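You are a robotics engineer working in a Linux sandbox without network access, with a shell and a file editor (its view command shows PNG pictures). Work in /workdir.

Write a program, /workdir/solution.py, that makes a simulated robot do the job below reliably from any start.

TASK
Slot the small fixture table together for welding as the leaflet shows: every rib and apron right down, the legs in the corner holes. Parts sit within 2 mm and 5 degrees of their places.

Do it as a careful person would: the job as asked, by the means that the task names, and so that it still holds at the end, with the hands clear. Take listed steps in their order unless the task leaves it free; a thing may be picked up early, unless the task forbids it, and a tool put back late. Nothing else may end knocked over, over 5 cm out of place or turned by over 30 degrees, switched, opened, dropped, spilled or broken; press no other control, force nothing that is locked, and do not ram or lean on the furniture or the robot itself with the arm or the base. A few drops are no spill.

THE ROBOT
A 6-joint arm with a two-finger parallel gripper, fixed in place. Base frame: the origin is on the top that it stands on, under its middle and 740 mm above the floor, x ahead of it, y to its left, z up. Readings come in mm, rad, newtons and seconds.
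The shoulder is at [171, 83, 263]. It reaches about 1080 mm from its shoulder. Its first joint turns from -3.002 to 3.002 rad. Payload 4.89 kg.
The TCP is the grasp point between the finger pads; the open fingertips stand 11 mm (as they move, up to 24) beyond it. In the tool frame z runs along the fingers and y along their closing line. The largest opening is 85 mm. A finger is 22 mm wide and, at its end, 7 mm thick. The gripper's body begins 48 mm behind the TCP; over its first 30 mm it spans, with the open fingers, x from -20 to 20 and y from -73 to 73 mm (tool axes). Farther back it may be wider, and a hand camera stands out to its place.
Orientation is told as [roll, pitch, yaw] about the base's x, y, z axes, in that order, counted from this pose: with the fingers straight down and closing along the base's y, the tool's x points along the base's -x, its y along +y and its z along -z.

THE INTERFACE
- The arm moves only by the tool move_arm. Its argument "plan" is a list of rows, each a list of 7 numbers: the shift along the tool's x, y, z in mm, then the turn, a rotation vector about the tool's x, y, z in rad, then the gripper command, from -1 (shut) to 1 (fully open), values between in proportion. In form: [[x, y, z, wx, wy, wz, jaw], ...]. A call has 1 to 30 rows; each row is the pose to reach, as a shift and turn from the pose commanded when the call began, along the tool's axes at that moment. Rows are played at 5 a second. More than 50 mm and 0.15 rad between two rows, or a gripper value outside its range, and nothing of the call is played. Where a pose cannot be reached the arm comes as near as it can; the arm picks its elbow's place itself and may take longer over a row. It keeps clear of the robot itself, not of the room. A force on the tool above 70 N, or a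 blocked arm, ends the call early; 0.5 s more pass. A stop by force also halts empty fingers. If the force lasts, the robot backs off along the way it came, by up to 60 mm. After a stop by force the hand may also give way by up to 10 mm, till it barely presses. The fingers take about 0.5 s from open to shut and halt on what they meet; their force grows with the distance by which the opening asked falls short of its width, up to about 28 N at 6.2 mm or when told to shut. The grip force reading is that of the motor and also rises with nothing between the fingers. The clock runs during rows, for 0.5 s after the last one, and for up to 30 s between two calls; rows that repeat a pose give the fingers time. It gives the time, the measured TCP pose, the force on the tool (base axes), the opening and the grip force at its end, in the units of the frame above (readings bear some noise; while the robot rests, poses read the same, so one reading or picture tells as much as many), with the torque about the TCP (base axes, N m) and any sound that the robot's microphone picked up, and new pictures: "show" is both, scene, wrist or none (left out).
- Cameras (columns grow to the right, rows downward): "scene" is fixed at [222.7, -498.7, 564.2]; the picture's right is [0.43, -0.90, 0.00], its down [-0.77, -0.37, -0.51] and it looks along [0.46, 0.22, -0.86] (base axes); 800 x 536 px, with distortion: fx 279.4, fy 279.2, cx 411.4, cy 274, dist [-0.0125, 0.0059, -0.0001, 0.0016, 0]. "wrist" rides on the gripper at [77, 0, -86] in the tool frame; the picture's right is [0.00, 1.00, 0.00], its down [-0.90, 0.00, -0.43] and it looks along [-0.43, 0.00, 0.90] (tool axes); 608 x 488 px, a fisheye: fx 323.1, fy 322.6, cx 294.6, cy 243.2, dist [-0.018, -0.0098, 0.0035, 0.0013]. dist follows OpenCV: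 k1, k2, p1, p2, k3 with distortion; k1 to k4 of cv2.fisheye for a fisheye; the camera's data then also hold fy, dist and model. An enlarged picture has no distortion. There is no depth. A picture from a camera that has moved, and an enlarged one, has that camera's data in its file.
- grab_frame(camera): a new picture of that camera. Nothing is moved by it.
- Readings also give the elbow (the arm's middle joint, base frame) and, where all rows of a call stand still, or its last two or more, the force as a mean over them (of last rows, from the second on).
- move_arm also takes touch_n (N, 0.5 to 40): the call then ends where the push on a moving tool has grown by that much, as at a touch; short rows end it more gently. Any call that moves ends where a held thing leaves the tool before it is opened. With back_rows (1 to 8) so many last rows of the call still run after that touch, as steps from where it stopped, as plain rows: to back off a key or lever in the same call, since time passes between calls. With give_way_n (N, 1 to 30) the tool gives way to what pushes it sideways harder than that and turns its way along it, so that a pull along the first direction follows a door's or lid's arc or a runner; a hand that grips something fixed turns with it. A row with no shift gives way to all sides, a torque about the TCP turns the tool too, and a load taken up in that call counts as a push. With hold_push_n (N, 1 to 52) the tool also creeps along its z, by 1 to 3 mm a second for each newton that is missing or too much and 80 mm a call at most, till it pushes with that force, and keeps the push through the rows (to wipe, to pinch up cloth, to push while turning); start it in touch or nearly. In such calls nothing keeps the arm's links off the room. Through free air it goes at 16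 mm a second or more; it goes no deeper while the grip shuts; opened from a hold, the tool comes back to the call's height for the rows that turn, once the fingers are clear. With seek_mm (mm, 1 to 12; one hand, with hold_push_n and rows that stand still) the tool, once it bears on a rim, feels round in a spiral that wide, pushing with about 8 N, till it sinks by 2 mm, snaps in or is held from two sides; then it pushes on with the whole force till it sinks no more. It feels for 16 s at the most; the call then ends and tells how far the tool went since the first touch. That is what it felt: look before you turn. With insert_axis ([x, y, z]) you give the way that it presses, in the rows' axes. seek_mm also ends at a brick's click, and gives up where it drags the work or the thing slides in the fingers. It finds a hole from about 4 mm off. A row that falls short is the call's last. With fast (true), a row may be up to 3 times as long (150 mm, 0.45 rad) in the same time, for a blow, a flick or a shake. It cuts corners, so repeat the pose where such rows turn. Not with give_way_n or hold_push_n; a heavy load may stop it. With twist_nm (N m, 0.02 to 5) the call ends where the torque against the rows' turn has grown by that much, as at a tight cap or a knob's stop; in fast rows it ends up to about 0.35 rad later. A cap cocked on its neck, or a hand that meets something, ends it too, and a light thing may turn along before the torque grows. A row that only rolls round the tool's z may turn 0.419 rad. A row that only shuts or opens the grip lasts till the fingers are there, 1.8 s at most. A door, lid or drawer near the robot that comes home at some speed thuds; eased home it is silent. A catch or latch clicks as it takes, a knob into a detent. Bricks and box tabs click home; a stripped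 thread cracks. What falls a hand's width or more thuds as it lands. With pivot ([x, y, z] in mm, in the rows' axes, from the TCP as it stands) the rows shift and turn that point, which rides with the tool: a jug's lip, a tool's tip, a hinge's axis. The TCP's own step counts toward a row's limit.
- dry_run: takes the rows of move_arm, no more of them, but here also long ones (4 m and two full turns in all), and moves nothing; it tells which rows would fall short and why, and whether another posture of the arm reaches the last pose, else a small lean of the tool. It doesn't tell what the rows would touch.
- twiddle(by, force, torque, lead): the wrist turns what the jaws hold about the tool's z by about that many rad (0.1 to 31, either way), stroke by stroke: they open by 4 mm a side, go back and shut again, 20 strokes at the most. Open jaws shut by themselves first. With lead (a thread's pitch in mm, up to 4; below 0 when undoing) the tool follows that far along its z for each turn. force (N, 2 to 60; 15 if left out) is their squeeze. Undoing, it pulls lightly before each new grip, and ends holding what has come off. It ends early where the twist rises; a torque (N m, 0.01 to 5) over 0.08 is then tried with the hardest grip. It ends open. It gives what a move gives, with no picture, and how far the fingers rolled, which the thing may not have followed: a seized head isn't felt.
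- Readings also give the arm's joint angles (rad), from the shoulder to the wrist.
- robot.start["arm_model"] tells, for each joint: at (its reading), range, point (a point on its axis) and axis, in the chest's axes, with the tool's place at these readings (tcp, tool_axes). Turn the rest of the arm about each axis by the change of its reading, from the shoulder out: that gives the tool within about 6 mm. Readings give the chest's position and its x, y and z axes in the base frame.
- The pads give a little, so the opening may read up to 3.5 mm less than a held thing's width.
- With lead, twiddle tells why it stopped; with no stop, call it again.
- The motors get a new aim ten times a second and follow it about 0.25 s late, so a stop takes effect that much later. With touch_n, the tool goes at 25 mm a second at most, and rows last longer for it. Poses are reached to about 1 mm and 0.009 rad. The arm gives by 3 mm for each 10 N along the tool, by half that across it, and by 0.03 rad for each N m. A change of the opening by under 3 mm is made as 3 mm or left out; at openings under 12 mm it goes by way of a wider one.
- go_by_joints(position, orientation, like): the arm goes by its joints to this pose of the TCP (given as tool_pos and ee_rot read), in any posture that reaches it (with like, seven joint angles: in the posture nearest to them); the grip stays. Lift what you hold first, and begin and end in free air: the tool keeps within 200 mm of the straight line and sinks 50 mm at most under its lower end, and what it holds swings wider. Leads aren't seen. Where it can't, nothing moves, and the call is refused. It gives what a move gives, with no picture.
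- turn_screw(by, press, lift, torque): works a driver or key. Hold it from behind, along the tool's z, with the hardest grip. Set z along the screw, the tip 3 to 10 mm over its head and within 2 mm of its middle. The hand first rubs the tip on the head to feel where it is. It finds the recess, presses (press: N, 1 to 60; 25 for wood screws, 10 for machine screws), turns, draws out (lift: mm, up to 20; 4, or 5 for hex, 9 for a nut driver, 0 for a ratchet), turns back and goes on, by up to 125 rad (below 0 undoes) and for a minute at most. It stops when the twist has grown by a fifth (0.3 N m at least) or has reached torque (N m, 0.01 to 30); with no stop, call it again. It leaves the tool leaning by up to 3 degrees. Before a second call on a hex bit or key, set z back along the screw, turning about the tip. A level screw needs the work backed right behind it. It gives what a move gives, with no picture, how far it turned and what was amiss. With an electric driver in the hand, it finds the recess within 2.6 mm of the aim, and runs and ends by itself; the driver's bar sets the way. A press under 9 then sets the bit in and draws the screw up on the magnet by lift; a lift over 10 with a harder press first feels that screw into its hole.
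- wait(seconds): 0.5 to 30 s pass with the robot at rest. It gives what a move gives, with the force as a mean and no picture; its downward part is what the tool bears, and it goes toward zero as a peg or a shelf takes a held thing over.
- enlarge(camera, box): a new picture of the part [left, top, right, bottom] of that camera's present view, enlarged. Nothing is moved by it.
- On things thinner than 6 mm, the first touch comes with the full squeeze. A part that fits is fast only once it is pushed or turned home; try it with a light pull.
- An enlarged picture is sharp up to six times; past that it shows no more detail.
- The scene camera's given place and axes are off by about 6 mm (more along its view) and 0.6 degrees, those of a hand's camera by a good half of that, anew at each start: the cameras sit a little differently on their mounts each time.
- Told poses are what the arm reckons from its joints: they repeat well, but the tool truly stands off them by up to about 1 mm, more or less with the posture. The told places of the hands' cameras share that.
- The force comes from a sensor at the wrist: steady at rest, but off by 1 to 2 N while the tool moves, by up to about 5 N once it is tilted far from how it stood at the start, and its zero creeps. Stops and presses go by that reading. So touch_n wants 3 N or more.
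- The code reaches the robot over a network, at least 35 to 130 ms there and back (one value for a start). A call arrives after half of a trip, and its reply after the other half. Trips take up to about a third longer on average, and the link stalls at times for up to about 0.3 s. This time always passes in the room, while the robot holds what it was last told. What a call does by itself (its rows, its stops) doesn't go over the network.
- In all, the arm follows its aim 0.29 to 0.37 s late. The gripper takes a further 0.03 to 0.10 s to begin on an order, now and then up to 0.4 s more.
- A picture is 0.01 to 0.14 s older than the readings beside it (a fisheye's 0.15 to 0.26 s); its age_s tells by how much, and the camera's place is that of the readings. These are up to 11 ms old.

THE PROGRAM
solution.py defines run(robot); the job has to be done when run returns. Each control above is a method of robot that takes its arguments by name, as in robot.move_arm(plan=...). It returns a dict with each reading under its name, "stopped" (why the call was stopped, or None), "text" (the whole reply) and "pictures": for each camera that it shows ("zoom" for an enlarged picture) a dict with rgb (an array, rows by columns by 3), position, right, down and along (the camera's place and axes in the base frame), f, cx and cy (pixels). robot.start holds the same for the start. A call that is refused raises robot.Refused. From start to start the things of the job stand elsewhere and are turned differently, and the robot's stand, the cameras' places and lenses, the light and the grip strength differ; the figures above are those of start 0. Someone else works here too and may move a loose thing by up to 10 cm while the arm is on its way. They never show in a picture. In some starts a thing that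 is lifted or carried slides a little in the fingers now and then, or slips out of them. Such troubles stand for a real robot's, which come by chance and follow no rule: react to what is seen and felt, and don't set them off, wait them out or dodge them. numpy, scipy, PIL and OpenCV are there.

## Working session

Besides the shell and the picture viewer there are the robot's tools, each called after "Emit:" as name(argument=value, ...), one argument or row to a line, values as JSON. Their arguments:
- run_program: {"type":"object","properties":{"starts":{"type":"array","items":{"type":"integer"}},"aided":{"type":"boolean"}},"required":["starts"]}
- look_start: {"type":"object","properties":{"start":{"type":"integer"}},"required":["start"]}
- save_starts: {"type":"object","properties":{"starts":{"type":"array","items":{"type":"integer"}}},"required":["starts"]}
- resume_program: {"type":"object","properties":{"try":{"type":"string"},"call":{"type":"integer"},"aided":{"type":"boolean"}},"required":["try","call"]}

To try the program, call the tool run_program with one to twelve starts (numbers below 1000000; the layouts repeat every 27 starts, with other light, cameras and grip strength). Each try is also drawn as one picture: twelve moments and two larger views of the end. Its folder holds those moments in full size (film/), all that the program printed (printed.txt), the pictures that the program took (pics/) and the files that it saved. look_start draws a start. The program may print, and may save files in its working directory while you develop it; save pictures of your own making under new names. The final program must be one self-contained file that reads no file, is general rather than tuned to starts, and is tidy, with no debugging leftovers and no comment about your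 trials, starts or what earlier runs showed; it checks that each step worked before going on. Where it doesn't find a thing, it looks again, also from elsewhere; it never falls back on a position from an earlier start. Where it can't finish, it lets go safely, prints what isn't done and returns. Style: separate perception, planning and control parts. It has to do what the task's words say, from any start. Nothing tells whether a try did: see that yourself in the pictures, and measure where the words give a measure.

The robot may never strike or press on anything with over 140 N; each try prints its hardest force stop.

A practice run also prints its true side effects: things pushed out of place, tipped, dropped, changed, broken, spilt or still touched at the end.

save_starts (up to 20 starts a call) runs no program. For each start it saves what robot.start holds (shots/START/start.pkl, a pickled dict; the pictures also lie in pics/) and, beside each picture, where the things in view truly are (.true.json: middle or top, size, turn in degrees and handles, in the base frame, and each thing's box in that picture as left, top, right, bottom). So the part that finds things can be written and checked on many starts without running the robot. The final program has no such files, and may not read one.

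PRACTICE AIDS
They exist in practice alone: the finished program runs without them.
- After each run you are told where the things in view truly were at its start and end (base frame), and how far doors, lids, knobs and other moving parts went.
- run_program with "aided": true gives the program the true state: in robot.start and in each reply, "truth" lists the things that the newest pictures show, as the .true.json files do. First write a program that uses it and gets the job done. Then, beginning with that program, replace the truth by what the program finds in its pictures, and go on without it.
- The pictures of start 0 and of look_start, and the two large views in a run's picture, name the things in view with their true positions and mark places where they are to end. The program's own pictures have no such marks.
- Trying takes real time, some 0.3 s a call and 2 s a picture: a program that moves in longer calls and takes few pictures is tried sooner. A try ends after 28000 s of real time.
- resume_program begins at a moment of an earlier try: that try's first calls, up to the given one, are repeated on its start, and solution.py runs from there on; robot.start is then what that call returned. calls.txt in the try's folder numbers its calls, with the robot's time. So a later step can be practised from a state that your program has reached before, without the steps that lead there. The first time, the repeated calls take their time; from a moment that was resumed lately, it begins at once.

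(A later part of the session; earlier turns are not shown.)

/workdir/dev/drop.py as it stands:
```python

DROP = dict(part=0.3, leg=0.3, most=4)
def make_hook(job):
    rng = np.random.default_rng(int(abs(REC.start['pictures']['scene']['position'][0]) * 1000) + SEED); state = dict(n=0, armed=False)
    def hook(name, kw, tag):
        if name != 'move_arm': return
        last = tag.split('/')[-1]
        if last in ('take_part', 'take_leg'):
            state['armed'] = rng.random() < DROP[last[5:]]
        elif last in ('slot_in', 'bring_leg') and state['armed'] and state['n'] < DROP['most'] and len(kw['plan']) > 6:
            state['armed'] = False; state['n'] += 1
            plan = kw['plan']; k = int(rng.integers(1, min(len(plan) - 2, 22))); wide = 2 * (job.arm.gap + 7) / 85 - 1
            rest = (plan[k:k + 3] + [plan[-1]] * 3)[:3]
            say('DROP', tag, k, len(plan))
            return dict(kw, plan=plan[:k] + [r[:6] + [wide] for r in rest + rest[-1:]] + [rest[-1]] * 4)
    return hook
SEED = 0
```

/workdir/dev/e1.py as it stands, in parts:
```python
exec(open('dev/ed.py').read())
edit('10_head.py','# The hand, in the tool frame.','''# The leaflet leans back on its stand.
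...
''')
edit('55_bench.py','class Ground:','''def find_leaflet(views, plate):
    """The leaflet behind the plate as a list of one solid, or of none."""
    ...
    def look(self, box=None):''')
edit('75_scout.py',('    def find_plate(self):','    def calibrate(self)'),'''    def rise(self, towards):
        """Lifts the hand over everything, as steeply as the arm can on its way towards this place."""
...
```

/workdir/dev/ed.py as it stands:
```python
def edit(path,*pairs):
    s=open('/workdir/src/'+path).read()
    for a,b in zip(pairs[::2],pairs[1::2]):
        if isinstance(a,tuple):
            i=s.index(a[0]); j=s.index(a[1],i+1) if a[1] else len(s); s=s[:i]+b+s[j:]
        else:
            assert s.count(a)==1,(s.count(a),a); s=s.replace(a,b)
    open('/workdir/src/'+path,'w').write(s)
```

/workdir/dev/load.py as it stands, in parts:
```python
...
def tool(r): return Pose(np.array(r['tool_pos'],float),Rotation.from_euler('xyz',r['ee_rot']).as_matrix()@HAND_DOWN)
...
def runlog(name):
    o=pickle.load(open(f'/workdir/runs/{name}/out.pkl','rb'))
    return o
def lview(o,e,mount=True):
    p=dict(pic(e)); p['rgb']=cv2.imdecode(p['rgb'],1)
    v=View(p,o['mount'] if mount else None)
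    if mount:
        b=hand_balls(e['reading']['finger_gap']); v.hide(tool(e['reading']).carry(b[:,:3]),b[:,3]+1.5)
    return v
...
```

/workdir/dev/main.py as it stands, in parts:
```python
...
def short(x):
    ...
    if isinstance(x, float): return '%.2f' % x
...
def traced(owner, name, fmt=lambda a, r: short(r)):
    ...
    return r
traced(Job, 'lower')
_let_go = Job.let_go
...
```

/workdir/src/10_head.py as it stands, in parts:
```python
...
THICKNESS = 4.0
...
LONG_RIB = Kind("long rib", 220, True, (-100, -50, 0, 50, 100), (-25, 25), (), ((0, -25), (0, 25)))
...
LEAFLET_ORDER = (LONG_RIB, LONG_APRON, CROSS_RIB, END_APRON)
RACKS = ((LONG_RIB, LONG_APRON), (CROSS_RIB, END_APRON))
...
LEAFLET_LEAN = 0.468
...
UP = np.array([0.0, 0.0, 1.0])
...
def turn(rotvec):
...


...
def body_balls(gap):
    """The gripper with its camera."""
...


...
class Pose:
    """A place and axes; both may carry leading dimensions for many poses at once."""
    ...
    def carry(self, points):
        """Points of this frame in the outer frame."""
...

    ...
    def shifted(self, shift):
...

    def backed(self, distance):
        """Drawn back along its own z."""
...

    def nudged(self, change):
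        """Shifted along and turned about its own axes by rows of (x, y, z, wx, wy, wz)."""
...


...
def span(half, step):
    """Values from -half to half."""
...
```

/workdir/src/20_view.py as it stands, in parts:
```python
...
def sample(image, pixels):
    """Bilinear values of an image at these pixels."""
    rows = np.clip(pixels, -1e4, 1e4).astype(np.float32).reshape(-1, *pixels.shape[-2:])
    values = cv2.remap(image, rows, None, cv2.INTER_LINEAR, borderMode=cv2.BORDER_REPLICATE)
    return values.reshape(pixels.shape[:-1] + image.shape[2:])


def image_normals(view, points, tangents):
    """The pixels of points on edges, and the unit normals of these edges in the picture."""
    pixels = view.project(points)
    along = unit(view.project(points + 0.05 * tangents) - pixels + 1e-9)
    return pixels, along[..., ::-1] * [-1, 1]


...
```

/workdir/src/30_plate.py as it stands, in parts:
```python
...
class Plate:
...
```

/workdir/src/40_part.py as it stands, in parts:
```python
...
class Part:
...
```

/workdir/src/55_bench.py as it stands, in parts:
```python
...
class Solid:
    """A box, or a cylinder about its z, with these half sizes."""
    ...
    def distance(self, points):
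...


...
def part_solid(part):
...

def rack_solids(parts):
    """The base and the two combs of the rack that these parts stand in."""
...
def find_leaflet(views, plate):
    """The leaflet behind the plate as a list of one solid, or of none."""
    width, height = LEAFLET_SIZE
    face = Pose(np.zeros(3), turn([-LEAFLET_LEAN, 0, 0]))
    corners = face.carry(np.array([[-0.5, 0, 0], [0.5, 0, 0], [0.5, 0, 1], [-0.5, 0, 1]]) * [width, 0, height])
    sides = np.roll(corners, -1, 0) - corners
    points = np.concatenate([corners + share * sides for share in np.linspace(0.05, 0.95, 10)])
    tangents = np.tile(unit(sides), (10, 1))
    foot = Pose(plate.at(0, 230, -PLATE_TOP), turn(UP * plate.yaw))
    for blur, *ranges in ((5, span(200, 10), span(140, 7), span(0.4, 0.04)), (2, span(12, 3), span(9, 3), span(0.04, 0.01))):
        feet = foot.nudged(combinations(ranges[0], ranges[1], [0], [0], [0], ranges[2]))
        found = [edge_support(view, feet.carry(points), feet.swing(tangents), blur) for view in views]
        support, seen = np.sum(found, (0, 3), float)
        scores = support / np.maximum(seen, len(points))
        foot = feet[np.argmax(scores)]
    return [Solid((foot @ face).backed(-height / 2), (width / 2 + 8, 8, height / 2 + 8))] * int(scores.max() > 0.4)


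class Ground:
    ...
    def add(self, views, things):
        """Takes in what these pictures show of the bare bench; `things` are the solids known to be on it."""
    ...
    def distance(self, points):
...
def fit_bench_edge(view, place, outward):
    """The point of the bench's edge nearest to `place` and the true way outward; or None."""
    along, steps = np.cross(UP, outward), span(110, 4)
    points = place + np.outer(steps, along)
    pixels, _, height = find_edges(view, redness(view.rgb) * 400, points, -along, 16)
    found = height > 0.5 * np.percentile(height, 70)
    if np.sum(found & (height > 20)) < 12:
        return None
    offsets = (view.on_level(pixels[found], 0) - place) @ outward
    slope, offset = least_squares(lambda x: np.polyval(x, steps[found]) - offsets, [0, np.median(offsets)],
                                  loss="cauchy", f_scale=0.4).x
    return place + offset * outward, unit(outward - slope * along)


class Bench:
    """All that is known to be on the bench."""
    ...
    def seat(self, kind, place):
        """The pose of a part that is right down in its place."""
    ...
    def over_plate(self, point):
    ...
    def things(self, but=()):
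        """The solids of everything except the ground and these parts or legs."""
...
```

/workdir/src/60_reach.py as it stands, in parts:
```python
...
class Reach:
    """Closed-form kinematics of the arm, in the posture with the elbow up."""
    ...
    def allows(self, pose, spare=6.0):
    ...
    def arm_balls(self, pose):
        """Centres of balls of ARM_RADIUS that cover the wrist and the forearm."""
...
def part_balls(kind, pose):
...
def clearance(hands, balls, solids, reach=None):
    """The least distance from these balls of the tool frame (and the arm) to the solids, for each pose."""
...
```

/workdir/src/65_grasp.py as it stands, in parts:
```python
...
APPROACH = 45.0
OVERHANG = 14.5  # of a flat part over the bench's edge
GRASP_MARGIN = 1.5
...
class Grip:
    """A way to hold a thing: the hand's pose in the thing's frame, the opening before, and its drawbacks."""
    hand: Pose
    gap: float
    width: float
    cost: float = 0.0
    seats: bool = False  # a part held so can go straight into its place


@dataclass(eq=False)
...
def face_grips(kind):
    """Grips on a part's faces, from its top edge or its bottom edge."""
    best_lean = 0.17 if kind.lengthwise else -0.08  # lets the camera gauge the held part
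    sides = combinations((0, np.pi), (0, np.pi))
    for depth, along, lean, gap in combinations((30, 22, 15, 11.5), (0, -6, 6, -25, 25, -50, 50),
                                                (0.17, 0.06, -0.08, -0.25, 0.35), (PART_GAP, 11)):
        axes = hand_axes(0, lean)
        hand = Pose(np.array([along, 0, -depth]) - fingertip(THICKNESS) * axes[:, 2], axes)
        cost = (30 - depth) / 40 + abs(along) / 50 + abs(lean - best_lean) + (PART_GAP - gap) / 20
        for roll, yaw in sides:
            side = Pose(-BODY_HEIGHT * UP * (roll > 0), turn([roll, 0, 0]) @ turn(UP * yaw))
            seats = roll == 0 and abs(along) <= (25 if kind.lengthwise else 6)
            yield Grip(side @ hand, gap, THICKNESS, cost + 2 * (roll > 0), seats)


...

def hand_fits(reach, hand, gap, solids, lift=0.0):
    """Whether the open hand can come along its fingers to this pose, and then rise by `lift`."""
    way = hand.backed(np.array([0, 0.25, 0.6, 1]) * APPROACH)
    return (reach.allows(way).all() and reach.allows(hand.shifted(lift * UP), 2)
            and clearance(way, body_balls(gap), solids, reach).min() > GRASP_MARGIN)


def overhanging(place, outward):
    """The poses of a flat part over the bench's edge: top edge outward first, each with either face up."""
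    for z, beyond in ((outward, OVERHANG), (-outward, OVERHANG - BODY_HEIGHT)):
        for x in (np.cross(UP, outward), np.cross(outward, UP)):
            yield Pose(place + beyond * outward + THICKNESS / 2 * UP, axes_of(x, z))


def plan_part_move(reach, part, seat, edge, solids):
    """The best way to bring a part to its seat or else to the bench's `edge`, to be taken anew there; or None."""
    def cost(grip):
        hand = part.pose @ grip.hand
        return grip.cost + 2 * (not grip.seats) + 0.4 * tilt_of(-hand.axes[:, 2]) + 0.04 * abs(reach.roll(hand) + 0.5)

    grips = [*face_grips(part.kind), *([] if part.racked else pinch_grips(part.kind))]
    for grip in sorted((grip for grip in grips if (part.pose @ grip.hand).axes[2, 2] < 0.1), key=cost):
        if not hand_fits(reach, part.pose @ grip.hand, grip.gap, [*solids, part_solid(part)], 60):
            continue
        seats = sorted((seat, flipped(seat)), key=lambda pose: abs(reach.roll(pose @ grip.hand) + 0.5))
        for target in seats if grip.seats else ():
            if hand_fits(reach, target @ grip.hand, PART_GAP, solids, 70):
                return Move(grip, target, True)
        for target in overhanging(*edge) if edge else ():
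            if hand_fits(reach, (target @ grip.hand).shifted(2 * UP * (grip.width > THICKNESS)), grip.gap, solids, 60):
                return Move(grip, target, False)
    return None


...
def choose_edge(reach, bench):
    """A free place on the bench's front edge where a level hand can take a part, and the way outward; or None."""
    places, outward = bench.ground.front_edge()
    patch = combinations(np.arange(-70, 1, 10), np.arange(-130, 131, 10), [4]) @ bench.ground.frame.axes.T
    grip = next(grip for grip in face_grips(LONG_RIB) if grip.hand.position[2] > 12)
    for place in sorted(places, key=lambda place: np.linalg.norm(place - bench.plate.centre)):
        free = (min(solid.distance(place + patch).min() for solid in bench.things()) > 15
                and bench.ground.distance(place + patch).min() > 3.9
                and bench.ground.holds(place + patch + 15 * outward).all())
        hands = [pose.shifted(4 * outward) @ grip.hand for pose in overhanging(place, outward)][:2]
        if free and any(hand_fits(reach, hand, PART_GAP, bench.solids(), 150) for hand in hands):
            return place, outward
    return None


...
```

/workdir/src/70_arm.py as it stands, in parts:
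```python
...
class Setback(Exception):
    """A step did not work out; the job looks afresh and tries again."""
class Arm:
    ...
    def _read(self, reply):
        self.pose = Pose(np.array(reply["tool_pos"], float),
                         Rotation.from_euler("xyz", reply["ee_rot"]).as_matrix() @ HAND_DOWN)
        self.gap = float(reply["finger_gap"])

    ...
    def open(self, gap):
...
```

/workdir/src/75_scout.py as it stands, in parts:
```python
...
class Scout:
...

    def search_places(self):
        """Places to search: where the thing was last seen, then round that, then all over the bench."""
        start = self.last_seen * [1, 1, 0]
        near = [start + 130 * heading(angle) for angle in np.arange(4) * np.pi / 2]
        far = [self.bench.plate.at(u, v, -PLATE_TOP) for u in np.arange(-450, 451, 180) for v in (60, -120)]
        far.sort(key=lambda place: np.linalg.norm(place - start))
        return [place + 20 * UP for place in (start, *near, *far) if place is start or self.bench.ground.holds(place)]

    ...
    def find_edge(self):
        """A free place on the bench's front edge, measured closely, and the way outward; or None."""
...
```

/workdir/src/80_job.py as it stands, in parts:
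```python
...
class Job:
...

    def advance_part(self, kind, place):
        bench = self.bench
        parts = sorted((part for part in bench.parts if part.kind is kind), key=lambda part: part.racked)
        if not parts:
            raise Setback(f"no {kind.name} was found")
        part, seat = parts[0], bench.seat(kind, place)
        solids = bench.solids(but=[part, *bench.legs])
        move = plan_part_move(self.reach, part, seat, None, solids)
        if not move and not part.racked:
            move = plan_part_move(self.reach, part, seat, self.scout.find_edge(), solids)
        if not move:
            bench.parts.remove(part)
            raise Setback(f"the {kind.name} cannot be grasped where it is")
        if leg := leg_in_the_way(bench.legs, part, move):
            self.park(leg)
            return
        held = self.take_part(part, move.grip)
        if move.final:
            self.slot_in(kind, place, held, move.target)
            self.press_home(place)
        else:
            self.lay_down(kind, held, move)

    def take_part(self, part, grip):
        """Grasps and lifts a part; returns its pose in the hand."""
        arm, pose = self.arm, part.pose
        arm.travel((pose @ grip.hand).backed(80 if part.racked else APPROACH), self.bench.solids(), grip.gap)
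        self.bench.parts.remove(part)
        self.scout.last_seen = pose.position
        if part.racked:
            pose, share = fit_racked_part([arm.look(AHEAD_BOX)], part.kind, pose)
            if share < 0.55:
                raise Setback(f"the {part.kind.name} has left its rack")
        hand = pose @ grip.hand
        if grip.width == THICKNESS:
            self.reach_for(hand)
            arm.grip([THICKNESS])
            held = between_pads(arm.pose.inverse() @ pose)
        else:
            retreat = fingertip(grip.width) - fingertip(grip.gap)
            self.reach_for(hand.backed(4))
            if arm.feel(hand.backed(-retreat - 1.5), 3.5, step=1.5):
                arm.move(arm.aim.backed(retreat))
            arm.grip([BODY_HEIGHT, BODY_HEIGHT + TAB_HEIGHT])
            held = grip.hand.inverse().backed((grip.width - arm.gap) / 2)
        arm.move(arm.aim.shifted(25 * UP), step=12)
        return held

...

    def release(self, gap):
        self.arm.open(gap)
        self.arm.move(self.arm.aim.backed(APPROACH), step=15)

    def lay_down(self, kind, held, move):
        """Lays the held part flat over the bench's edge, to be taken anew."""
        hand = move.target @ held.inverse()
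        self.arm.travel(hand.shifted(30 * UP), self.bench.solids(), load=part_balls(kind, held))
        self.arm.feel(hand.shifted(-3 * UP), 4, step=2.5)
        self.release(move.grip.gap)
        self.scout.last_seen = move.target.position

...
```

```bash
cd /workdir; cat > dev/e2.py <<'E'
exec(open('dev/ed.py').read())
edit('55_bench.py','points, -along, 16)','points, along, 16)')
edit('65_grasp.py','''    seats: bool = False  # a part held so can go straight into its place
''','''    seats: bool = False  # a part held so can go straight into its place
    approach: float = APPROACH
''',
'cost + 2 * (roll > 0), seats)','cost + 2 * (roll > 0), seats, depth + 15)',
('def hand_fits(','def overhanging'),'''def hand_fits(reach, hand, gap, solids, lift=0.0, approach=APPROACH):
    """Whether the open hand can come along its fingers to this pose, and then rise by `lift`."""
    way = hand.backed(np.array([0, 0.25, 0.6, 1]) * approach)
    return (reach.allows(way).all() and reach.allows(hand.shifted(lift * UP), 2)
            and clearance(way, body_balls(gap), solids, reach).min() > GRASP_MARGIN)


''',
'[*solids, part_solid(part)], 60):','[*solids, part_solid(part)], 60, grip.approach):',
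'''            if hand_fits(reach, (target @ grip.hand).shifted(2 * UP * (grip.width > THICKNESS)), grip.gap, solids, 60):
''','''            hand = (target @ grip.hand).shifted(2 * UP * (grip.width > THICKNESS))
            if hand_fits(reach, hand, grip.gap, solids, 60, grip.approach):
''',
('    grip = next(grip for grip in face_grips(LONG_RIB)','    for place in sorted(places'),'''    grips = [grip for grip in face_grips(LONG_RIB) if grip.approach < OVERHANG + 15][:4]
''',
('        hands = [pose.shifted(4 * outward)','            return place, outward'),'''        poses = list(overhanging(place + 6 * outward, outward))[:2]
        if free and all(any(hand_fits(reach, pose @ grip.hand, grip.gap, bench.solids(), 150, grip.approach)
                            for grip in grips if grip.seats) for pose in poses):
''')
edit('80_job.py',('    def advance_part(','        if leg := leg_in_the_way'),'''    def advance_part(self, kind, place):
        """Puts a part in this place, or brings one to where it can be taken for that."""
        bench = self.bench
        strays = [part for part in bench.parts if part.kind is kind and not part.racked]
        racked = [part for part in bench.parts if part.kind is kind and part.racked]
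        plate_is_free = not any(bench.over_plate(point) for part in strays for point in part_balls(kind, part.pose)[:, :3])
        try:
            for part in strays + racked * plate_is_free:
                if move := self.plan_move(part, bench.seat(kind, place)):
                    return self.move_part(part, move, place)
            raise Setback(f"no {kind.name} lies where it can be grasped")
        finally:
            self.scout.forget(strays)

    def plan_move(self, part, seat):
        solids = self.bench.solids(but=[part, *self.bench.legs])
        move = plan_part_move(self.reach, part, seat, None, solids)
        if not move and not part.racked:
            move = plan_part_move(self.reach, part, seat, self.scout.find_edge(), solids)
        return move

    def move_part(self, part, move, place):
        kind, bench = part.kind, self.bench
''',
'backed(80 if part.racked else APPROACH)','backed(80 if part.racked else grip.approach)',
'''    def release(self, gap):
        self.arm.open(gap)
        self.arm.move(self.arm.aim.backed(APPROACH), step=15)''','''    def release(self, gap, back=APPROACH):
        self.arm.open(gap)
        self.arm.move(self.arm.aim.backed(back), step=15)''',
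'self.release(move.grip.gap)','self.release(move.grip.gap, move.grip.approach)')
edit('75_scout.py','    def search_places(self):','''    def forget(self, parts):
        """Strikes these parts, which may have shifted, from the record if they are still loose."""
        for part in parts:
            if part in self.bench.parts:
                self.bench.parts.remove(part)
                self.last_seen = part.pose.position

    def search_places(self):''')
E
python dev/e2.py; cat > dev/t36.py <<'E'
exec(open('dev/load.py').read())
K={k.name:k for k in LEAFLET_ORDER}
def world(name):
    o=runlog(name); st=pickle.load(open(f'shots/{int(name.split("start")[1])%27}/start.pkl','rb')); R=Reach(st)
    B=Bench(Plate(*o['plate'])); E=[e for e in o['log'] if e['tag'].startswith('get_bearings/') and e['call']=='grab_frame' and 'find_plate' not in e['tag']]; V=[lview(o,e) for e in E]
    T={t['name']+str(t['centre']):t for e in E for t in e['truth']}.values()
    for kinds in RACKS:
        P=[Part(K[t['name']],Pose(np.array(t['centre'])+22.5*UP,turn(UP*np.radians(t['yaw']))),True) for t in T if t['name'] in [k.name for k in kinds]]
        B.parts+=P; B.fixtures+=rack_solids(P)
    for t in T:
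        if t['name']=='table leg': B.legs.append(Pose(np.array(t['centre'])+40.75*UP,np.eye(3)))
        if 'leaflet' in t['name']:
            foot=Pose(np.array([*t['centre'][:2],0.]),turn(UP*np.radians(t['yaw']))).nudged([0,-96.5,0,0,0,0])
            B.true_leaflet=Solid((foot@Pose(np.zeros(3),turn([-LEAFLET_LEAN,0,0]))).backed(-148.5),(218,8,156.5)); B.fixtures.append(B.true_leaflet)
    B.ground.add(V,B.things()); B.views=V
    return o,R,B
if __name__=='__main__':
  for nm in sorted(glob.glob('runs/01[34]_*')):
    if nm[-2:] in ('29','31','35','39','40'): continue
    o,reach,bench=world(nm[5:]); t0=time.time(); e=choose_edge(reach,bench); t1=time.time(); L=find_leaflet(bench.views,bench.plate)
    print(nm[5:],bench.plate.centre[:2].round(),e and e[0].round(),'%.1f %.1f'%(t1-t0,time.time()-t1),L and (L[0].pose.position-bench.true_leaflet.pose.position).round())
E
python dev/t36.py
```

```text
Traceback (most recent call last):
  File "/workdir/dev/t36.py", line 20, in <module>
    o,reach,bench=world(nm[5:]); t0=time.time(); e=choose_edge(reach,bench); t1=time.time(); L=find_leaflet(bench.views,bench.plate)
                                                                                               ~~~~~~~~~~~~^^^^^^^^^^^^^^^^^^^^^^^^^
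  File "/workdir/src/55_bench.py", line 56, in find_leaflet
    found = [edge_support(view, feet.carry(points), feet.swing(tangents), blur) for view in views]
             ~~~~~~~~~~~~^^^^^^^^^^^^^^^^^^^^^^^^^^^^^^^^^^^^^^^^^^^^^^^^^^^^^^
  File "/workdir/src/20_view.py", line 128, in edge_support
    xx, xy, yy = np.moveaxis(sample(view.gradient_products(blur), pixels), -1, 0)
                             ~~~~~~^^^^^^^^^^^^^^^^^^^^^^^^^^^^^^^^^^^^^^
  File "/workdir/src/20_view.py", line 91, in sample
    values = cv2.remap(image, rows, None, cv2.INTER_LINEAR, borderMode=cv2.BORDER_REPLICATE)
cv2.error: OpenCV(4.12.0) /io/opencv/modules/imgproc/src/imgwarp.cpp:1713: error: (-215:Assertion failed) dst.cols < SHRT_MAX && dst.rows < SHRT_MAX && src.cols < SHRT_MAX && src.rows < SHRT_MAX in function 'remap'
```

```bash
cd /workdir; python - <<'E'
exec(open('dev/ed.py').read())
edit('20_view.py',('    rows = np.clip(pixels, -1e4','def image_normals'),'''    count = pixels.size // 2
    rows = np.zeros((count // 2048 + 1, min(count + 1, 2048), 2), np.float32)
    rows.reshape(-1, 2)[:count] = np.clip(pixels, -1e4, 1e4).reshape(-1, 2)
    values = cv2.remap(image, rows, None, cv2.INTER_LINEAR, borderMode=cv2.BORDER_REPLICATE)
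    return values.reshape(-1, *image.shape[2:])[:count].reshape(pixels.shape[:-1] + image.shape[2:])


''')
edit('55_bench.py','(5, span(200, 10), span(140, 7), span(0.4, 0.04))','(5, span(200, 12.5), span(140, 7), span(0.4, 0.05))')
E
python dev/t36.py
```

```text
013_start28 [ 329. -400.] [ 549. -209.    0.] 0.0 1.3 []
013_start30 [ 329. -500.] [ 547. -214.    0.] 0.1 1.3 []
013_start32 [ 331. -451.] [ 551. -211.    0.] 0.0 1.2 []
013_start33 [ 331. -499.] [ 551. -190.    0.] 0.1 1.2 []
013_start36 [ 331. -499.] [ 551. -211.    0.] 0.1 1.2 []
013_start42 [ 280. -551.] [ 500. -361.    0.] 0.0 1.3 []
013_start43 [ 330. -402.] [ 549. -211.    0.] 0.0 1.3 [-2. -2.  0.]
013_start45 [ 331. -500.] [ 551. -212.    0.] 0.1 1.2 []
014_start27 [ 330. -401.] [ 550. -211.    0.] 0.0 1.2 []
014_start34 [ 331. -450.] [ 552. -211.    0.] 0.1 1.2 []
014_start37 [ 331. -499.] [ 550. -215.    0.] 0.1 2.5 [-27. -14.   0.]
014_start38 [ 329. -401.] [ 551. -213.    0.] 0.0 1.2 []
014_start41 [ 329. -499.] [ 549. -211.    0.] 0.1 1.2 []
014_start44 [ 329. -400.] [ 549. -208.    0.] 0.0 1.2 []
014_start46 [ 281. -550.] [ 499. -358.    0.] 0.0 1.2 []
```

```bash
cd /workdir; python - <<'E'
s=open('dev/main.py').read()
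s=s.replace("traced(Job, 'lower')","traced(Job, 'lower'); traced(G, 'find_leaflet', lambda a, r: short([x.pose for x in r]))")
open('dev/main.py','w').write(s)
E
cat src/*.py dev/main.py dev/drop.py > solution.py; python -c "import ast;ast.parse(open('solution.py').read())"
```

```text
(no output)
```

Emit:
run_program(
  starts=[31,34,35,38,41,44,46,37],
  aided=true,
)

```text
start 31: the program ran to its end; ended at 8 s after 19 calls; force stops 0; side effects: none; picture: runs/016_start31/film.png
truly, at the start (base frame, mm): long rib middle [354.0, -810.0, 27.0], turned 90.0 degrees; long apron middle [318.0, -810.0, 27.0], turned 90.0 degrees; long apron middle [282.0, -810.0, 27.0], turned 90.0 degrees; long rib middle [246.0, -810.0, 27.0], turned 90.0 degrees; cross rib middle [330.0, -282.0, 27.0], turned -180.0 degrees; end apron middle [330.0, -246.0, 27.0], turned -180.0 degrees; cross rib middle [330.0, -210.0, 27.0], turned -180.0 degrees; cross rib middle [330.0, -174.0, 27.0], turned -180.0 degrees; end apron middle [330.0, -138.0, 27.0], turned -180.0 degrees; table leg middle [411.0, -949.0, 41.0], turned 96.0 degrees; table leg middle [408.0, -838.0, 41.0], turned 21.0 degrees; table leg middle [466.0, -672.0, 41.0], turned 153.0 degrees; fixture table leaflet middle [41.0, -507.0, 133.0], turned 86.0 degrees
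truly, at the end (base frame, mm): long rib middle [354.0, -810.0, 27.0], turned 90.0 degrees; long apron middle [318.0, -810.0, 27.0], turned 90.0 degrees; long apron middle [282.0, -810.0, 27.0], turned 90.0 degrees; long rib middle [246.0, -810.0, 27.0], turned 90.0 degrees; cross rib middle [330.0, -282.0, 27.0], turned -180.0 degrees; end apron middle [330.0, -246.0, 27.0], turned -180.0 degrees; cross rib middle [330.0, -210.0, 27.0], turned -180.0 degrees; cross rib middle [330.0, -174.0, 27.0], turned -180.0 degrees; end apron middle [330.0, -138.0, 27.0], turned -180.0 degrees; table leg middle [411.0, -949.0, 41.0], turned 96.0 degrees; table leg middle [408.0, -838.0, 41.0], turned 21.0 degrees; table leg middle [466.0, -672.0, 41.0], turned 153.0 degrees; fixture table leaflet middle [41.0, -507.0, 133.0], turned 86.0 degrees
Setback: the arm did not get where it was sent.
Setback: the arm did not get where it was sent.
Not done: long rib at (0, -25), long rib at (0, 25), long apron at (0, -75), long apron at (0, 75), cross rib at (0, 0), cross rib at (-50, 0), cross rib at (50, 0), end apron at (-100, 0), end apron at (100, 0), leg at (-75, -50), leg at (-75, 50), leg at (75, -50), leg at (75, 50).

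start 34: the program ran to its end; ended at 793 s after 297 calls; force stops 0; side effects: long rib on the floor; picture: runs/016_start34/film.png
truly, at the start (base frame, mm): long rib middle [354.0, -760.0, 27.0], turned 90.0 degrees; long apron middle [318.0, -760.0, 27.0], turned 90.0 degrees; long apron middle [282.0, -760.0, 27.0], turned 90.0 degrees; long rib middle [246.0, -760.0, 27.0], turned 90.0 degrees; cross rib middle [330.0, -232.0, 27.0], turned 180.0 degrees; end apron middle [330.0, -196.0, 27.0], turned 180.0 degrees; cross rib middle [330.0, -160.0, 27.0], turned 180.0 degrees; cross rib middle [330.0, -124.0, 27.0], turned 180.0 degrees; end apron middle [330.0, -88.0, 27.0], turned 180.0 degrees; table leg middle [497.0, -924.0, 41.0], turned -78.0 degrees; table leg middle [509.0, -836.0, 41.0], turned -144.0 degrees; table leg middle [511.0, -698.0, 41.0], turned -138.0 degrees; table leg middle [468.0, -522.0, 41.0], turned -26.0 degrees
truly, at the end (base frame, mm): long rib middle [355.0, -450.0, 23.0], turned 90.0 degrees; long apron middle [541.0, -165.0, 2.0], turned -90.0 degrees; long rib middle [305.0, -450.0, 23.0], turned 90.0 degrees; cross rib middle [330.0, -232.0, 27.0], turned 180.0 degrees; end apron middle [330.0, -196.0, 27.0], turned 180.0 degrees; cross rib middle [330.0, -160.0, 27.0], turned 180.0 degrees; cross rib middle [330.0, -124.0, 27.0], turned 180.0 degrees; end apron middle [330.0, -88.0, 27.0], turned 180.0 degrees; table leg middle [497.0, -924.0, 41.0], turned -78.0 degrees; table leg middle [509.0, -836.0, 41.0], turned -144.0 degrees; table leg middle [511.0, -698.0, 41.0], turned -138.0 degrees; table leg middle [468.0, -522.0, 41.0], turned -26.0 degrees; fixture table leaflet middle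 [12.0, -508.0, 133.0], turned 94.0 degrees
Setback: the held thing slipped in or out of the fingers.
Setback: the held thing slipped in or out of the fingers.
Setback: the held thing slipped in or out of the fingers.
Setback: the held thing slipped in or out of the fingers.
Setback: the long apron has left its rack.
Setback: no long apron lies where it can be grasped.
Setback: no long apron lies where it can be grasped.
Setback: no long apron lies where it can be grasped.
Setback: no long apron lies where it can be grasped.
Not done: long apron at (0, -75), long apron at (0, 75), cross rib at (0, 0), cross rib at (-50, 0), cross rib at (50, 0), end apron at (-100, 0), end apron at (100, 0), leg at (-75, -50), leg at (-75, 50), leg at (75, -50), leg at (75, 50).

start 35: the program ran to its end; ended at 1128 s after 460 calls; force stops 0; side effects: none; picture: runs/016_start35/film.png
truly, at the start (base frame, mm): long rib middle [354.0, -810.0, 27.0], turned 90.0 degrees; long apron middle [318.0, -810.0, 27.0], turned 90.0 degrees; long apron middle [282.0, -810.0, 27.0], turned 90.0 degrees; long rib middle [246.0, -810.0, 27.0], turned 90.0 degrees; cross rib middle [330.0, -282.0, 27.0], turned -180.0 degrees; end apron middle [330.0, -246.0, 27.0], turned -180.0 degrees; cross rib middle [330.0, -210.0, 27.0], turned -180.0 degrees; cross rib middle [330.0, -174.0, 27.0], turned -180.0 degrees; end apron middle [330.0, -138.0, 27.0], turned -180.0 degrees; table leg middle [440.0, -885.0, 46.0], turned 90.0 degrees; table leg middle [504.0, -868.0, 41.0], turned -146.0 degrees; table leg middle [405.0, -775.0, 41.0], turned -145.0 degrees; table leg middle [462.0, -580.0, 41.0], turned 57.0 degrees; fixture table leaflet middle [20.0, -591.0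, 133.0], turned 105.0 degrees
truly, at the end (base frame, mm): long rib middle [355.0, -500.0, 23.0], turned 90.0 degrees; long apron middle [405.0, -500.0, 23.0], turned 90.0 degrees; long apron middle [255.0, -500.0, 23.0], turned 90.0 degrees; long rib middle [305.0, -500.0, 23.0], turned 90.0 degrees; cross rib middle [330.0, -450.0, 23.0], turned -180.0 degrees; end apron middle [330.0, -400.0, 23.0], turned -180.0 degrees; cross rib middle [330.0, -550.0, 23.0], turned -180.0 degrees; cross rib middle [330.0, -500.0, 23.0], turned 0.0 degrees; end apron middle [330.0, -600.0, 23.0], turned 0.0 degrees; table leg middle [280.0, -425.0, 41.0], turned -164.0 degrees; table leg middle [280.0, -575.0, 41.0], turned -161.0 degrees; table leg middle [380.0, -575.0, 41.0], turned -145.0 degrees; table leg middle [380.0, -425.0, 41.0], turned 57.0 degrees; fixture table leaflet middle [20.0, -591.0, 133.0], turned 105.0 degrees
Setback: the held thing slipped in or out of the fingers.
Setback: the held thing slipped in or out of the fingers.
The table is slotted together.

start 38: the program ran to its end; ended at 660 s after 247 calls; force stops 0; side effects: none; picture: runs/016_start38/film.png
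truly, at the start (base frame, mm): long rib middle [354.0, -710.0, 27.0], turned 90.0 degrees; long apron middle [318.0, -710.0, 27.0], turned 90.0 degrees; long apron middle [282.0, -710.0, 27.0], turned 90.0 degrees; long rib middle [246.0, -710.0, 27.0], turned 90.0 degrees; cross rib middle [330.0, -182.0, 27.0], turned 180.0 degrees; end apron middle [330.0, -146.0, 27.0], turned 180.0 degrees; cross rib middle [330.0, -110.0, 27.0], turned 180.0 degrees; cross rib middle [330.0, -74.0, 27.0], turned 180.0 degrees; end apron middle [330.0, -38.0, 27.0], turned 180.0 degrees; table leg middle [449.0, -867.0, 41.0], turned 145.0 degrees; table leg middle [389.0, -673.0, 41.0], turned 12.0 degrees; table leg middle [529.0, -654.0, 41.0], turned -59.0 degrees; table leg middle [432.0, -569.0, 41.0], turned 92.0 degrees
truly, at the end (base frame, mm): long rib middle [355.0, -400.0, 23.0], turned 90.0 degrees; long apron middle [357.0, -622.0, 23.0], turned 82.0 degrees; long apron middle [282.0, -710.0, 27.0], turned 90.0 degrees; long rib middle [305.0, -400.0, 23.0], turned 90.0 degrees; cross rib middle [330.0, -182.0, 27.0], turned 180.0 degrees; end apron middle [330.0, -146.0, 27.0], turned 180.0 degrees; cross rib middle [330.0, -110.0, 27.0], turned 180.0 degrees; cross rib middle [330.0, -74.0, 27.0], turned 180.0 degrees; end apron middle [330.0, -38.0, 27.0], turned 180.0 degrees; table leg middle [449.0, -867.0, 41.0], turned 145.0 degrees; table leg middle [389.0, -674.0, 41.0], turned 21.0 degrees; table leg middle [529.0, -654.0, 41.0], turned -59.0 degrees; table leg middle [432.0, -569.0, 41.0], turned 92.0 degrees; fixture table leaflet middle [46.0, -479.0, 133.0], turned 89.0 degrees
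Setback: the held thing slipped in or out of the fingers.
Setback: the held thing slipped in or out of the fingers.
Setback: no long apron lies where it can be grasped.
Setback: no long apron lies where it can be grasped.
Setback: no long apron lies where it can be grasped.
Setback: no long apron lies where it can be grasped.
Setback: no long apron lies where it can be grasped.
Setback: no long apron lies where it can be grasped.
Setback: no long apron lies where it can be grasped.
Setback: no long apron lies where it can be grasped.
Setback: no long apron lies where it can be grasped.
Not done: long apron at (0, -75), long apron at (0, 75), cross rib at (0, 0), cross rib at (-50, 0), cross rib at (50, 0), end apron at (-100, 0), end apron at (100, 0), leg at (-75, -50), leg at (-75, 50), leg at (75, -50), leg at (75, 50).

start 41: the program ran to its end; ended at 1016 s after 358 calls; force stops 0; side effects: none; picture: runs/016_start41/film.png
truly, at the start (base frame, mm): long rib middle [354.0, -810.0, 27.0], turned 90.0 degrees; long apron middle [318.0, -810.0, 27.0], turned 90.0 degrees; long apron middle [282.0, -810.0, 27.0], turned 90.0 degrees; long rib middle [246.0, -810.0, 27.0], turned 90.0 degrees; cross rib middle [330.0, -282.0, 27.0], turned -180.0 degrees; end apron middle [330.0, -246.0, 27.0], turned -180.0 degrees; cross rib middle [330.0, -210.0, 27.0], turned -180.0 degrees; cross rib middle [330.0, -174.0, 27.0], turned -180.0 degrees; end apron middle [330.0, -138.0, 27.0], turned -180.0 degrees; table leg middle [389.0, -943.0, 41.0], turned -15.0 degrees; table leg middle [398.0, -883.0, 41.0], turned -124.0 degrees; table leg middle [387.0, -751.0, 41.0], turned 112.0 degrees; table leg middle [506.0, -594.0, 41.0],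 turned 176.0 degrees
truly, at the end (base frame, mm): long rib middle [540.0, -191.0, 2.0], turned 90.0 degrees; long apron middle [318.0, -810.0, 27.0], turned 90.0 degrees; long apron middle [282.0, -810.0, 27.0], turned 90.0 degrees; long rib middle [355.0, -500.0, 23.0], turned 90.0 degrees; cross rib middle [330.0, -282.0, 27.0], turned -180.0 degrees; end apron middle [330.0, -246.0, 27.0], turned -180.0 degrees; cross rib middle [330.0, -210.0, 27.0], turned -180.0 degrees; cross rib middle [330.0, -174.0, 27.0], turned -180.0 degrees; end apron middle [330.0, -138.0, 27.0], turned -180.0 degrees; table leg middle [389.0, -943.0, 41.0], turned -15.0 degrees; table leg middle [486.0, -360.0, 12.0], turned -130.0 degrees; table leg middle [433.0, -745.0, 23.0], turned 94.0 degrees; table leg middle [506.0, -594.0, 41.0], turned 176.0 degrees; fixture table leaflet middle [13.0, -444.0, 133.0], turned 104.0 degrees
Setback: the held thing slipped in or out of the fingers.
Setback: there is no way for the arm to go.
Setback: no long rib lies where it can be grasped.
Setback: no long rib lies where it can be grasped.
Setback: no long rib lies where it can be grasped.
Setback: no long rib lies where it can be grasped.
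Setback: no long rib lies where it can be grasped.
Setback: no long rib lies where it can be grasped.
Setback: no long rib lies where it can be grasped.
Setback: no long rib lies where it can be grasped.
Setback: no long rib lies where it can be grasped.
Setback: no long rib lies where it can be grasped.
Not done: long rib at (0, 25), long apron at (0, -75), long apron at (0, 75), cross rib at (0, 0), cross rib at (-50, 0), cross rib at (50, 0), end apron at (-100, 0), end apron at (100, 0), leg at (-75, -50), leg at (-75, 50), leg at (75, -50), leg at (75, 50).

start 44: the program ran to its end; ended at 1521 s after 512 calls; force stops 0; side effects: none; picture: runs/016_start44/film.png
truly, at the start (base frame, mm): long rib middle [354.0, -710.0, 27.0], turned 90.0 degrees; long apron middle [318.0, -710.0, 27.0], turned 90.0 degrees; long apron middle [282.0, -710.0, 27.0], turned 90.0 degrees; long rib middle [246.0, -710.0, 27.0], turned 90.0 degrees; cross rib middle [330.0, -182.0, 27.0], turned 180.0 degrees; end apron middle [330.0, -146.0, 27.0], turned 180.0 degrees; cross rib middle [330.0, -110.0, 27.0], turned 180.0 degrees; cross rib middle [330.0, -74.0, 27.0], turned 180.0 degrees; end apron middle [330.0, -38.0, 27.0], turned 180.0 degrees; table leg middle [460.0, -846.0, 41.0], turned 110.0 degrees; table leg middle [505.0, -778.0, 41.0], turned -116.0 degrees; table leg middle [480.0, -575.0, 41.0], turned -176.0 degrees; table leg middle [384.0, -622.0, 41.0], turned -179.0 degrees; fixture table leaflet middle [4.0, -473.0, 133.0], turned 94.0 degrees
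truly, at the end (base frame, mm): long rib middle [355.0, -400.0, 23.0], turned 90.0 degrees; long apron middle [287.0, -689.0, 43.0], turned 90.0 degrees; long apron middle [283.0, -710.0, 27.0], turned 90.0 degrees; long rib middle [305.0, -400.0, 23.0], turned 90.0 degrees; cross rib middle [330.0, -182.0, 27.0], turned 180.0 degrees; end apron middle [330.0, -146.0, 27.0], turned 180.0 degrees; cross rib middle [330.0, -110.0, 27.0], turned 180.0 degrees; cross rib middle [330.0, -74.0, 27.0], turned 180.0 degrees; end apron middle [330.0, -38.0, 27.0], turned 180.0 degrees; table leg middle [460.0, -846.0, 41.0], turned 110.0 degrees; table leg middle [505.0, -778.0, 41.0], turned -116.0 degrees; table leg middle [480.0, -575.0, 41.0], turned -176.0 degrees; table leg middle [384.0, -622.0, 41.0], turned -179.0 degrees; fixture table leaflet middle [4.0, -473.0, 133.0], turned 94.0 degrees
Setback: the held thing slipped in or out of the fingers.
Setback: the fingers did not close on the thing.
Setback: the fingers did not close on the thing.
Setback: the fingers did not close on the thing.
Setback: the fingers did not close on the thing.
Setback: the fingers did not close on the thing.
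Setback: the fingers did not close on the thing.
Setback: the fingers did not close on the thing.
Setback: the fingers did not close on the thing.
Setback: the fingers did not close on the thing.
Not done: long apron at (0, -75), long apron at (0, 75), cross rib at (0, 0), cross rib at (-50, 0), cross rib at (50, 0), end apron at (-100, 0), end apron at (100, 0), leg at (-75, -50), leg at (-75, 50), leg at (75, -50), leg at (75, 50).

start 46: the program ran to its end; ended at 931 s after 381 calls; force stops 0; side effects: none; picture: runs/016_start46/film.png
truly, at the start (base frame, mm): long rib middle [304.0, -860.0, 27.0], turned 90.0 degrees; long apron middle [268.0, -860.0, 27.0], turned 90.0 degrees; long apron middle [232.0, -860.0, 27.0], turned 90.0 degrees; long rib middle [196.0, -860.0, 27.0], turned 90.0 degrees; cross rib middle [280.0, -332.0, 27.0], turned -180.0 degrees; end apron middle [280.0, -296.0, 27.0], turned -180.0 degrees; cross rib middle [280.0, -260.0, 27.0], turned -180.0 degrees; cross rib middle [280.0, -224.0, 27.0], turned -180.0 degrees; end apron middle [280.0, -188.0, 27.0], turned -180.0 degrees; table leg middle [480.0, -830.0, 41.0], turned 171.0 degrees; table leg middle [464.0, -770.0, 41.0], turned 97.0 degrees; table leg middle [390.0, -835.0, 46.0], turned 90.0 degrees; table leg middle [433.0, -702.0, 41.0], turned 96.0 degrees; fixture table leaflet middle [-43.0, -572.0, 133.0], turned 74.0 degrees
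truly, at the end (base frame, mm): long rib middle [305.0, -550.0, 23.0], turned 90.0 degrees; long apron middle [355.0, -550.0, 23.0], turned 90.0 degrees; long apron middle [205.0, -550.0, 23.0], turned 90.0 degrees; long rib middle [255.0, -550.0, 23.0], turned 90.0 degrees; end apron middle [280.0, -296.0, 27.0], turned -180.0 degrees; cross rib middle [280.0, -600.0, 23.0], turned -180.0 degrees; cross rib middle [280.0, -550.0, 23.0], turned 0.0 degrees; end apron middle [280.0, -188.0, 27.0], turned -180.0 degrees; table leg middle [480.0, -830.0, 41.0], turned 171.0 degrees; table leg middle [464.0, -770.0, 41.0], turned 97.0 degrees; table leg middle [390.0, -835.0, 46.0], turned 90.0 degrees; table leg middle [433.0, -702.0, 41.0], turned 96.0 degrees; fixture table leaflet middle [-43.0, -572.0, 133.0], turned 74.0 degrees
Setback: the held thing slipped in or out of the fingers.
Setback: no cross rib lies where it can be grasped.
Setback: no cross rib lies where it can be grasped.
Setback: no cross rib lies where it can be grasped.
Setback: no cross rib lies where it can be grasped.
Setback: no cross rib lies where it can be grasped.
Setback: no cross rib lies where it can be grasped.
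Setback: no cross rib lies where it can be grasped.
Not done: cross rib at (50, 0), end apron at (-100, 0), end apron at (100, 0), leg at (-75, -50), leg at (-75, 50), leg at (75, -50), leg at (75, 50).

start 37: the program ran to its end; ended at 395 s after 136 calls; force stops 0; side effects: none; picture: runs/016_start37/film.png
truly, at the start (base frame, mm): long rib middle [354.0, -810.0, 27.0], turned 90.0 degrees; long apron middle [318.0, -810.0, 27.0], turned 90.0 degrees; long apron middle [282.0, -810.0, 27.0], turned 90.0 degrees; long rib middle [246.0, -810.0, 27.0], turned 90.0 degrees; cross rib middle [330.0, -282.0, 27.0], turned -180.0 degrees; end apron middle [330.0, -246.0, 27.0], turned -180.0 degrees; cross rib middle [330.0, -210.0, 27.0], turned -180.0 degrees; cross rib middle [330.0, -174.0, 27.0], turned -180.0 degrees; end apron middle [330.0, -138.0, 27.0], turned -180.0 degrees; table leg middle [440.0, -885.0, 46.0], turned 90.0 degrees; table leg middle [501.0, -846.0, 41.0], turned 117.0 degrees; table leg middle [492.0, -599.0, 41.0], turned 100.0 degrees; table leg middle [485.0, -524.0, 41.0], turned 112.0 degrees
truly, at the end (base frame, mm): long rib middle [355.0, -500.0, 23.0], turned 90.0 degrees; long apron middle [318.0, -810.0, 27.0], turned 90.0 degrees; long apron middle [282.0, -810.0, 27.0], turned 90.0 degrees; long rib middle [246.0, -810.0, 27.0], turned 90.0 degrees; cross rib middle [330.0, -282.0, 27.0], turned -180.0 degrees; end apron middle [330.0, -246.0, 27.0], turned -180.0 degrees; cross rib middle [330.0, -210.0, 27.0], turned -180.0 degrees; cross rib middle [330.0, -174.0, 27.0], turned -180.0 degrees; end apron middle [330.0, -138.0, 27.0], turned -180.0 degrees; table leg middle [440.0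, -885.0, 46.0], turned 90.0 degrees; table leg middle [501.0, -846.0, 41.0], turned 117.0 degrees; table leg middle [492.0, -599.0, 41.0], turned 100.0 degrees; table leg middle [485.0, -524.0, 41.0], turned 112.0 degrees; fixture table leaflet middle [86.0, -587.0, 133.0], turned 99.0 degrees
Setback: no long rib lies where it can be grasped.
Setback: no long rib lies where it can be grasped.
Setback: no long rib lies where it can be grasped.
Setback: no long rib lies where it can be grasped.
Setback: no long rib lies where it can be grasped.
Setback: no long rib lies where it can be grasped.
Setback: no long rib lies where it can be grasped.
Setback: no long rib lies where it can be grasped.
Setback: no long rib lies where it can be grasped.
Setback: no long rib lies where it can be grasped.
Not done: long rib at (0, 25), long apron at (0, -75), long apron at (0, 75), cross rib at (0, 0), cross rib at (-50, 0), cross rib at (50, 0), end apron at (-100, 0), end apron at (100, 0), leg at (-75, -50), leg at (-75, 50), leg at (75, -50), leg at (75, 50).
```

```bash
cd /workdir; grep find_leaflet runs/016*/trace.txt | cut -c10-16,35-100; cat > dev/t37.py <<'E'
exec(open('dev/t36.py').read().split("if __name__")[0])
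o=runlog('016_start31')
for e in o['log'][:10]: print(e['call'],e['tag'],e['text'][e['text'].find('short'):][:110] if 'short' in e['text'] else '', e['reading']['tool_pos'])
for s in (34,35,37,38,41,44,46):
    o,R,B=world(f'016_start{s}'); print(s,B.true_leaflet.pose.position,[l.pose.position-B.true_leaflet.pose.position for l in find_leaflet(B.views,B.plate)])
o,R,B=world('016_start37'); p=min(B.parts,key=lambda p:p.pose.position[0])
g=sorted([g for g in face_grips(p.kind) if g.seats],key=lambda g:g.cost)[:8]
for x in g:
    h=p.pose@x.hand; way=h.backed(np.array([0,.25,.6,1])*45)
    print('%.2f'%x.cost,R.allows(way).all(),[round(float(clearance(way,body_balls(x.gap),[s],r).min()),1) for s in (B.true_leaflet,B.ground) for r in (None,R)])
E
python dev/t37.py
```

```text
start34 29 find_leaflet (P[  42.3 -509.5  132.5]) [2.1s]
start35 30 find_leaflet (P[  41.9 -586.9  132.5]) [2.2s]
start37 30 find_leaflet (P[ 113.6 -580.8  132.5]) [2.3s]
start38 30 find_leaflet (P[  75.9 -479.7  132.5]) [2.1s]
start41 30 find_leaflet (P[  34.1 -438.   132.5]) [2.2s]
start44 31 find_leaflet (P[  34.5 -471.1  132.5]) [2.1s]
start46 30 find_leaflet () [2.0s]
grab_frame get_bearings/find_plate  [-217.4, -745.1, 216.2]
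dry_run get_bearings/find_plate/rise short: row 1, 2, 3, 4, 5, 6, 7, 8 (row 1: the arm would meet the robot's body; short by 5.0 mm and 0.017 rad;  [-217.4, -745.1, 216.2]
dry_run get_bearings/find_plate/rise short: row 1, 2, 3, 4, 5, 6, 7, 8 (row 1: the arm would meet the robot's body; short by 6.0 mm and 0.017 rad;  [-217.4, -745.1, 216.2]
dry_run get_bearings/find_plate/rise short: row 1, 2, 3, 4, 5, 6, 7, 8 (row 1: the arm would meet the robot's body; short by 7.0 mm and 0.017 rad;  [-217.4, -745.1, 216.2]
dry_run get_bearings/find_plate/rise short: row 1, 2, 3, 4, 5, 6, 7, 8 (row 1: the arm would meet the robot's body; short by 10.0 mm and 0.017 rad; [-217.4, -745.1, 216.2]
dry_run get_bearings/find_plate/rise short: row 1, 2, 3, 4, 5, 6, 7, 8, 9, 10, 11 (row 1: the arm would meet the robot's body; short by 8.0 mm and  [-217.4, -745.1, 216.2]
dry_run get_bearings/find_plate/rise short: row 2, 3, 4, 5, 6, 7, 8, 9, 10, 11, 12, 13, 14 (row 2: the arm would meet the robot's body; short by 18 [-217.4, -745.1, 216.2]
move_arm get_bearings/find_plate/rise short by 18.0 mm and 0.0 rad)
joints allow a turn about the tool's z of: [5.061, -0.873]
chest position: [0.1, [-209.0, -740.7, 220.7]
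move_arm let_go/let_go short by 3.0 mm and 0.052 rad)
joints allow a turn about the tool's z of: [5.061, -0.873]
chest position: [0.1 [-209.0, -740.7, 220.6]
grab_frame get_bearings/find_plate  [-209.0, -740.7, 220.6]
34 [  41.4394 -505.9414  132.5321] [array([-0.1307,  1.1258,  0.    ])]
35 [  48.5057 -583.3619  132.5321] [array([-4.0013, -1.3226,  0.    ])]
37 [ 115.148  -582.3834  132.5321] [array([-1.3163,  1.7684,  0.    ])]
38 [  75.5068 -479.515   132.5321] [array([-3.8519, -2.5247,  0.    ])]
41 [  41.6347 -436.8606  132.5321] [array([-3.9266,  0.5878,  0.    ])]
44 [  33.4394 -470.9414  132.5321] [array([-4.1399,  1.3326,  0.    ])]
46 [ -14.6319 -580.1344  132.5321] []
0.00 False [9.9, -51.7, 17.7, 16.7]
0.00 True [19.4, -36.6, 17.7, 17.7]
0.11 False [10.6, -48.9, 18.9, 18.9]
0.11 True [15.8, -43.2, 18.9, 18.9]
0.12 False [9.3, -52.4, 17.7, 15.9]
0.12 True [16.3, -36.6, 17.7, 17.7]
0.12 False [10.4, -50.9, 17.7, 17.3]
0.12 True [23.6, -36.6, 17.7, 17.7]
```

```bash
cd /workdir; cat > dev/t37.py <<'E'
exec(open('dev/t36.py').read().split("if __name__")[0])
o,R,B=world('014_start37'); L=Solid(B.true_leaflet.pose,(210,1,148.5))
print([(e['n'],e['text'].split('leant')[1][:30]) for e in o['log'] if 'leant' in e['text']])
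a=tool(o['log'][30]['reading']); P=np.array(o['log'][32]['kw']['plan'])
for s in np.linspace(0,1,6):
    b=R.arm_balls(a.nudged(P[-1,:6]*s)); print(b[4].round(),L.distance(b).round())
print(R.arm_balls(tool(o['log'][32]['reading']))[4],L.pose.carry([[-210,0,148.5]]))
d=sorted((float(L.distance(R.arm_balls(tool(e['reading']))[4])),e['n'],e['tag']) for e in o['log'] if e['call']=='move_arm')[:8]
for x in d: print(x,R.arm_balls(tool(o['log'][x[1]-1]['reading']))[4].round(),L.distance(R.arm_balls(tool(o['log'][x[1]-1]['reading']))).round())
E
python dev/t37.py
```

```text
[(31, ' on something, up to 39 N\nches'), (33, ' on something, up to 78 N\nches'), (66, ' on something, up to 28 N\nches'), (392, ' on something, up to 5 N\nchest')]
[  35. -779.  321.] [135.  93.  56.  99.  79.  86.  96. 107. 120. 133. 148.]
[  46. -773.  316.] [136. 100.  55.  87.  69.  79.  92. 106. 122. 138. 155.]
[  57. -767.  312.] [137. 108.  56.  76.  58.  72.  88. 106. 124. 143. 162.]
[  67. -761.  308.] [141. 116.  60.  64.  49.  66.  85. 105. 126. 147. 168.]
[  78. -755.  303.] [145. 124.  65.  53.  40.  61.  83. 105. 128. 150. 173.]
[  89. -750.  299.] [150. 133.  73.  43.  34.  57.  81. 105. 130. 154. 178.]
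[  75.4857 -757.3067  329.9765] [[  92.968  -781.4673  265.0643]]
(33.515505144710446, 68, 'get_bearings/add_legs/inspect_leg/look_round/look_from') [  89. -749.  299.] [150. 132.  73.  43.  34.  57.  81. 106. 130. 154. 178.]
(38.07656141199782, 106, 'advance_part/take_part') [ 110. -763.  299.] [165. 151.  91.  35.  38.  58.  78.  99. 120. 140. 161.]
(38.10804225028673, 105, 'advance_part/take_part/reach_for') [ 110. -763.  299.] [165. 151.  91.  35.  38.  58.  78.  99. 119. 140. 161.]
(46.179626956489244, 392, 'advance_leg/reinspect_leg/inspect_leg/look_round/look_from') [  43. -714.  281.] [ 97.  86.  26.  70.  46.  60.  85. 113. 143. 174. 205.]
(54.16935264586872, 152, 'advance_part/slot_in/release') [ 111. -459.  296.] [168. 173. 113.  36.  54.  95. 144. 196. 253. 313. 375.]
(54.22591676326697, 151, 'advance_part/slot_in/lower') [ 111. -459.  296.] [168. 173. 114.  36.  54.  95. 144. 196. 253. 313. 375.]
(57.67136176678573, 146, 'advance_part/take_part') [ 139. -768.  300.] [191. 176. 117.  41.  58.  70.  85. 102. 119. 136. 154.]
(57.811464193642095, 145, 'advance_part/take_part/reach_for') [ 139. -768.  300.] [192. 177. 117.  41.  58.  70.  85. 101. 119. 136. 154.]
```

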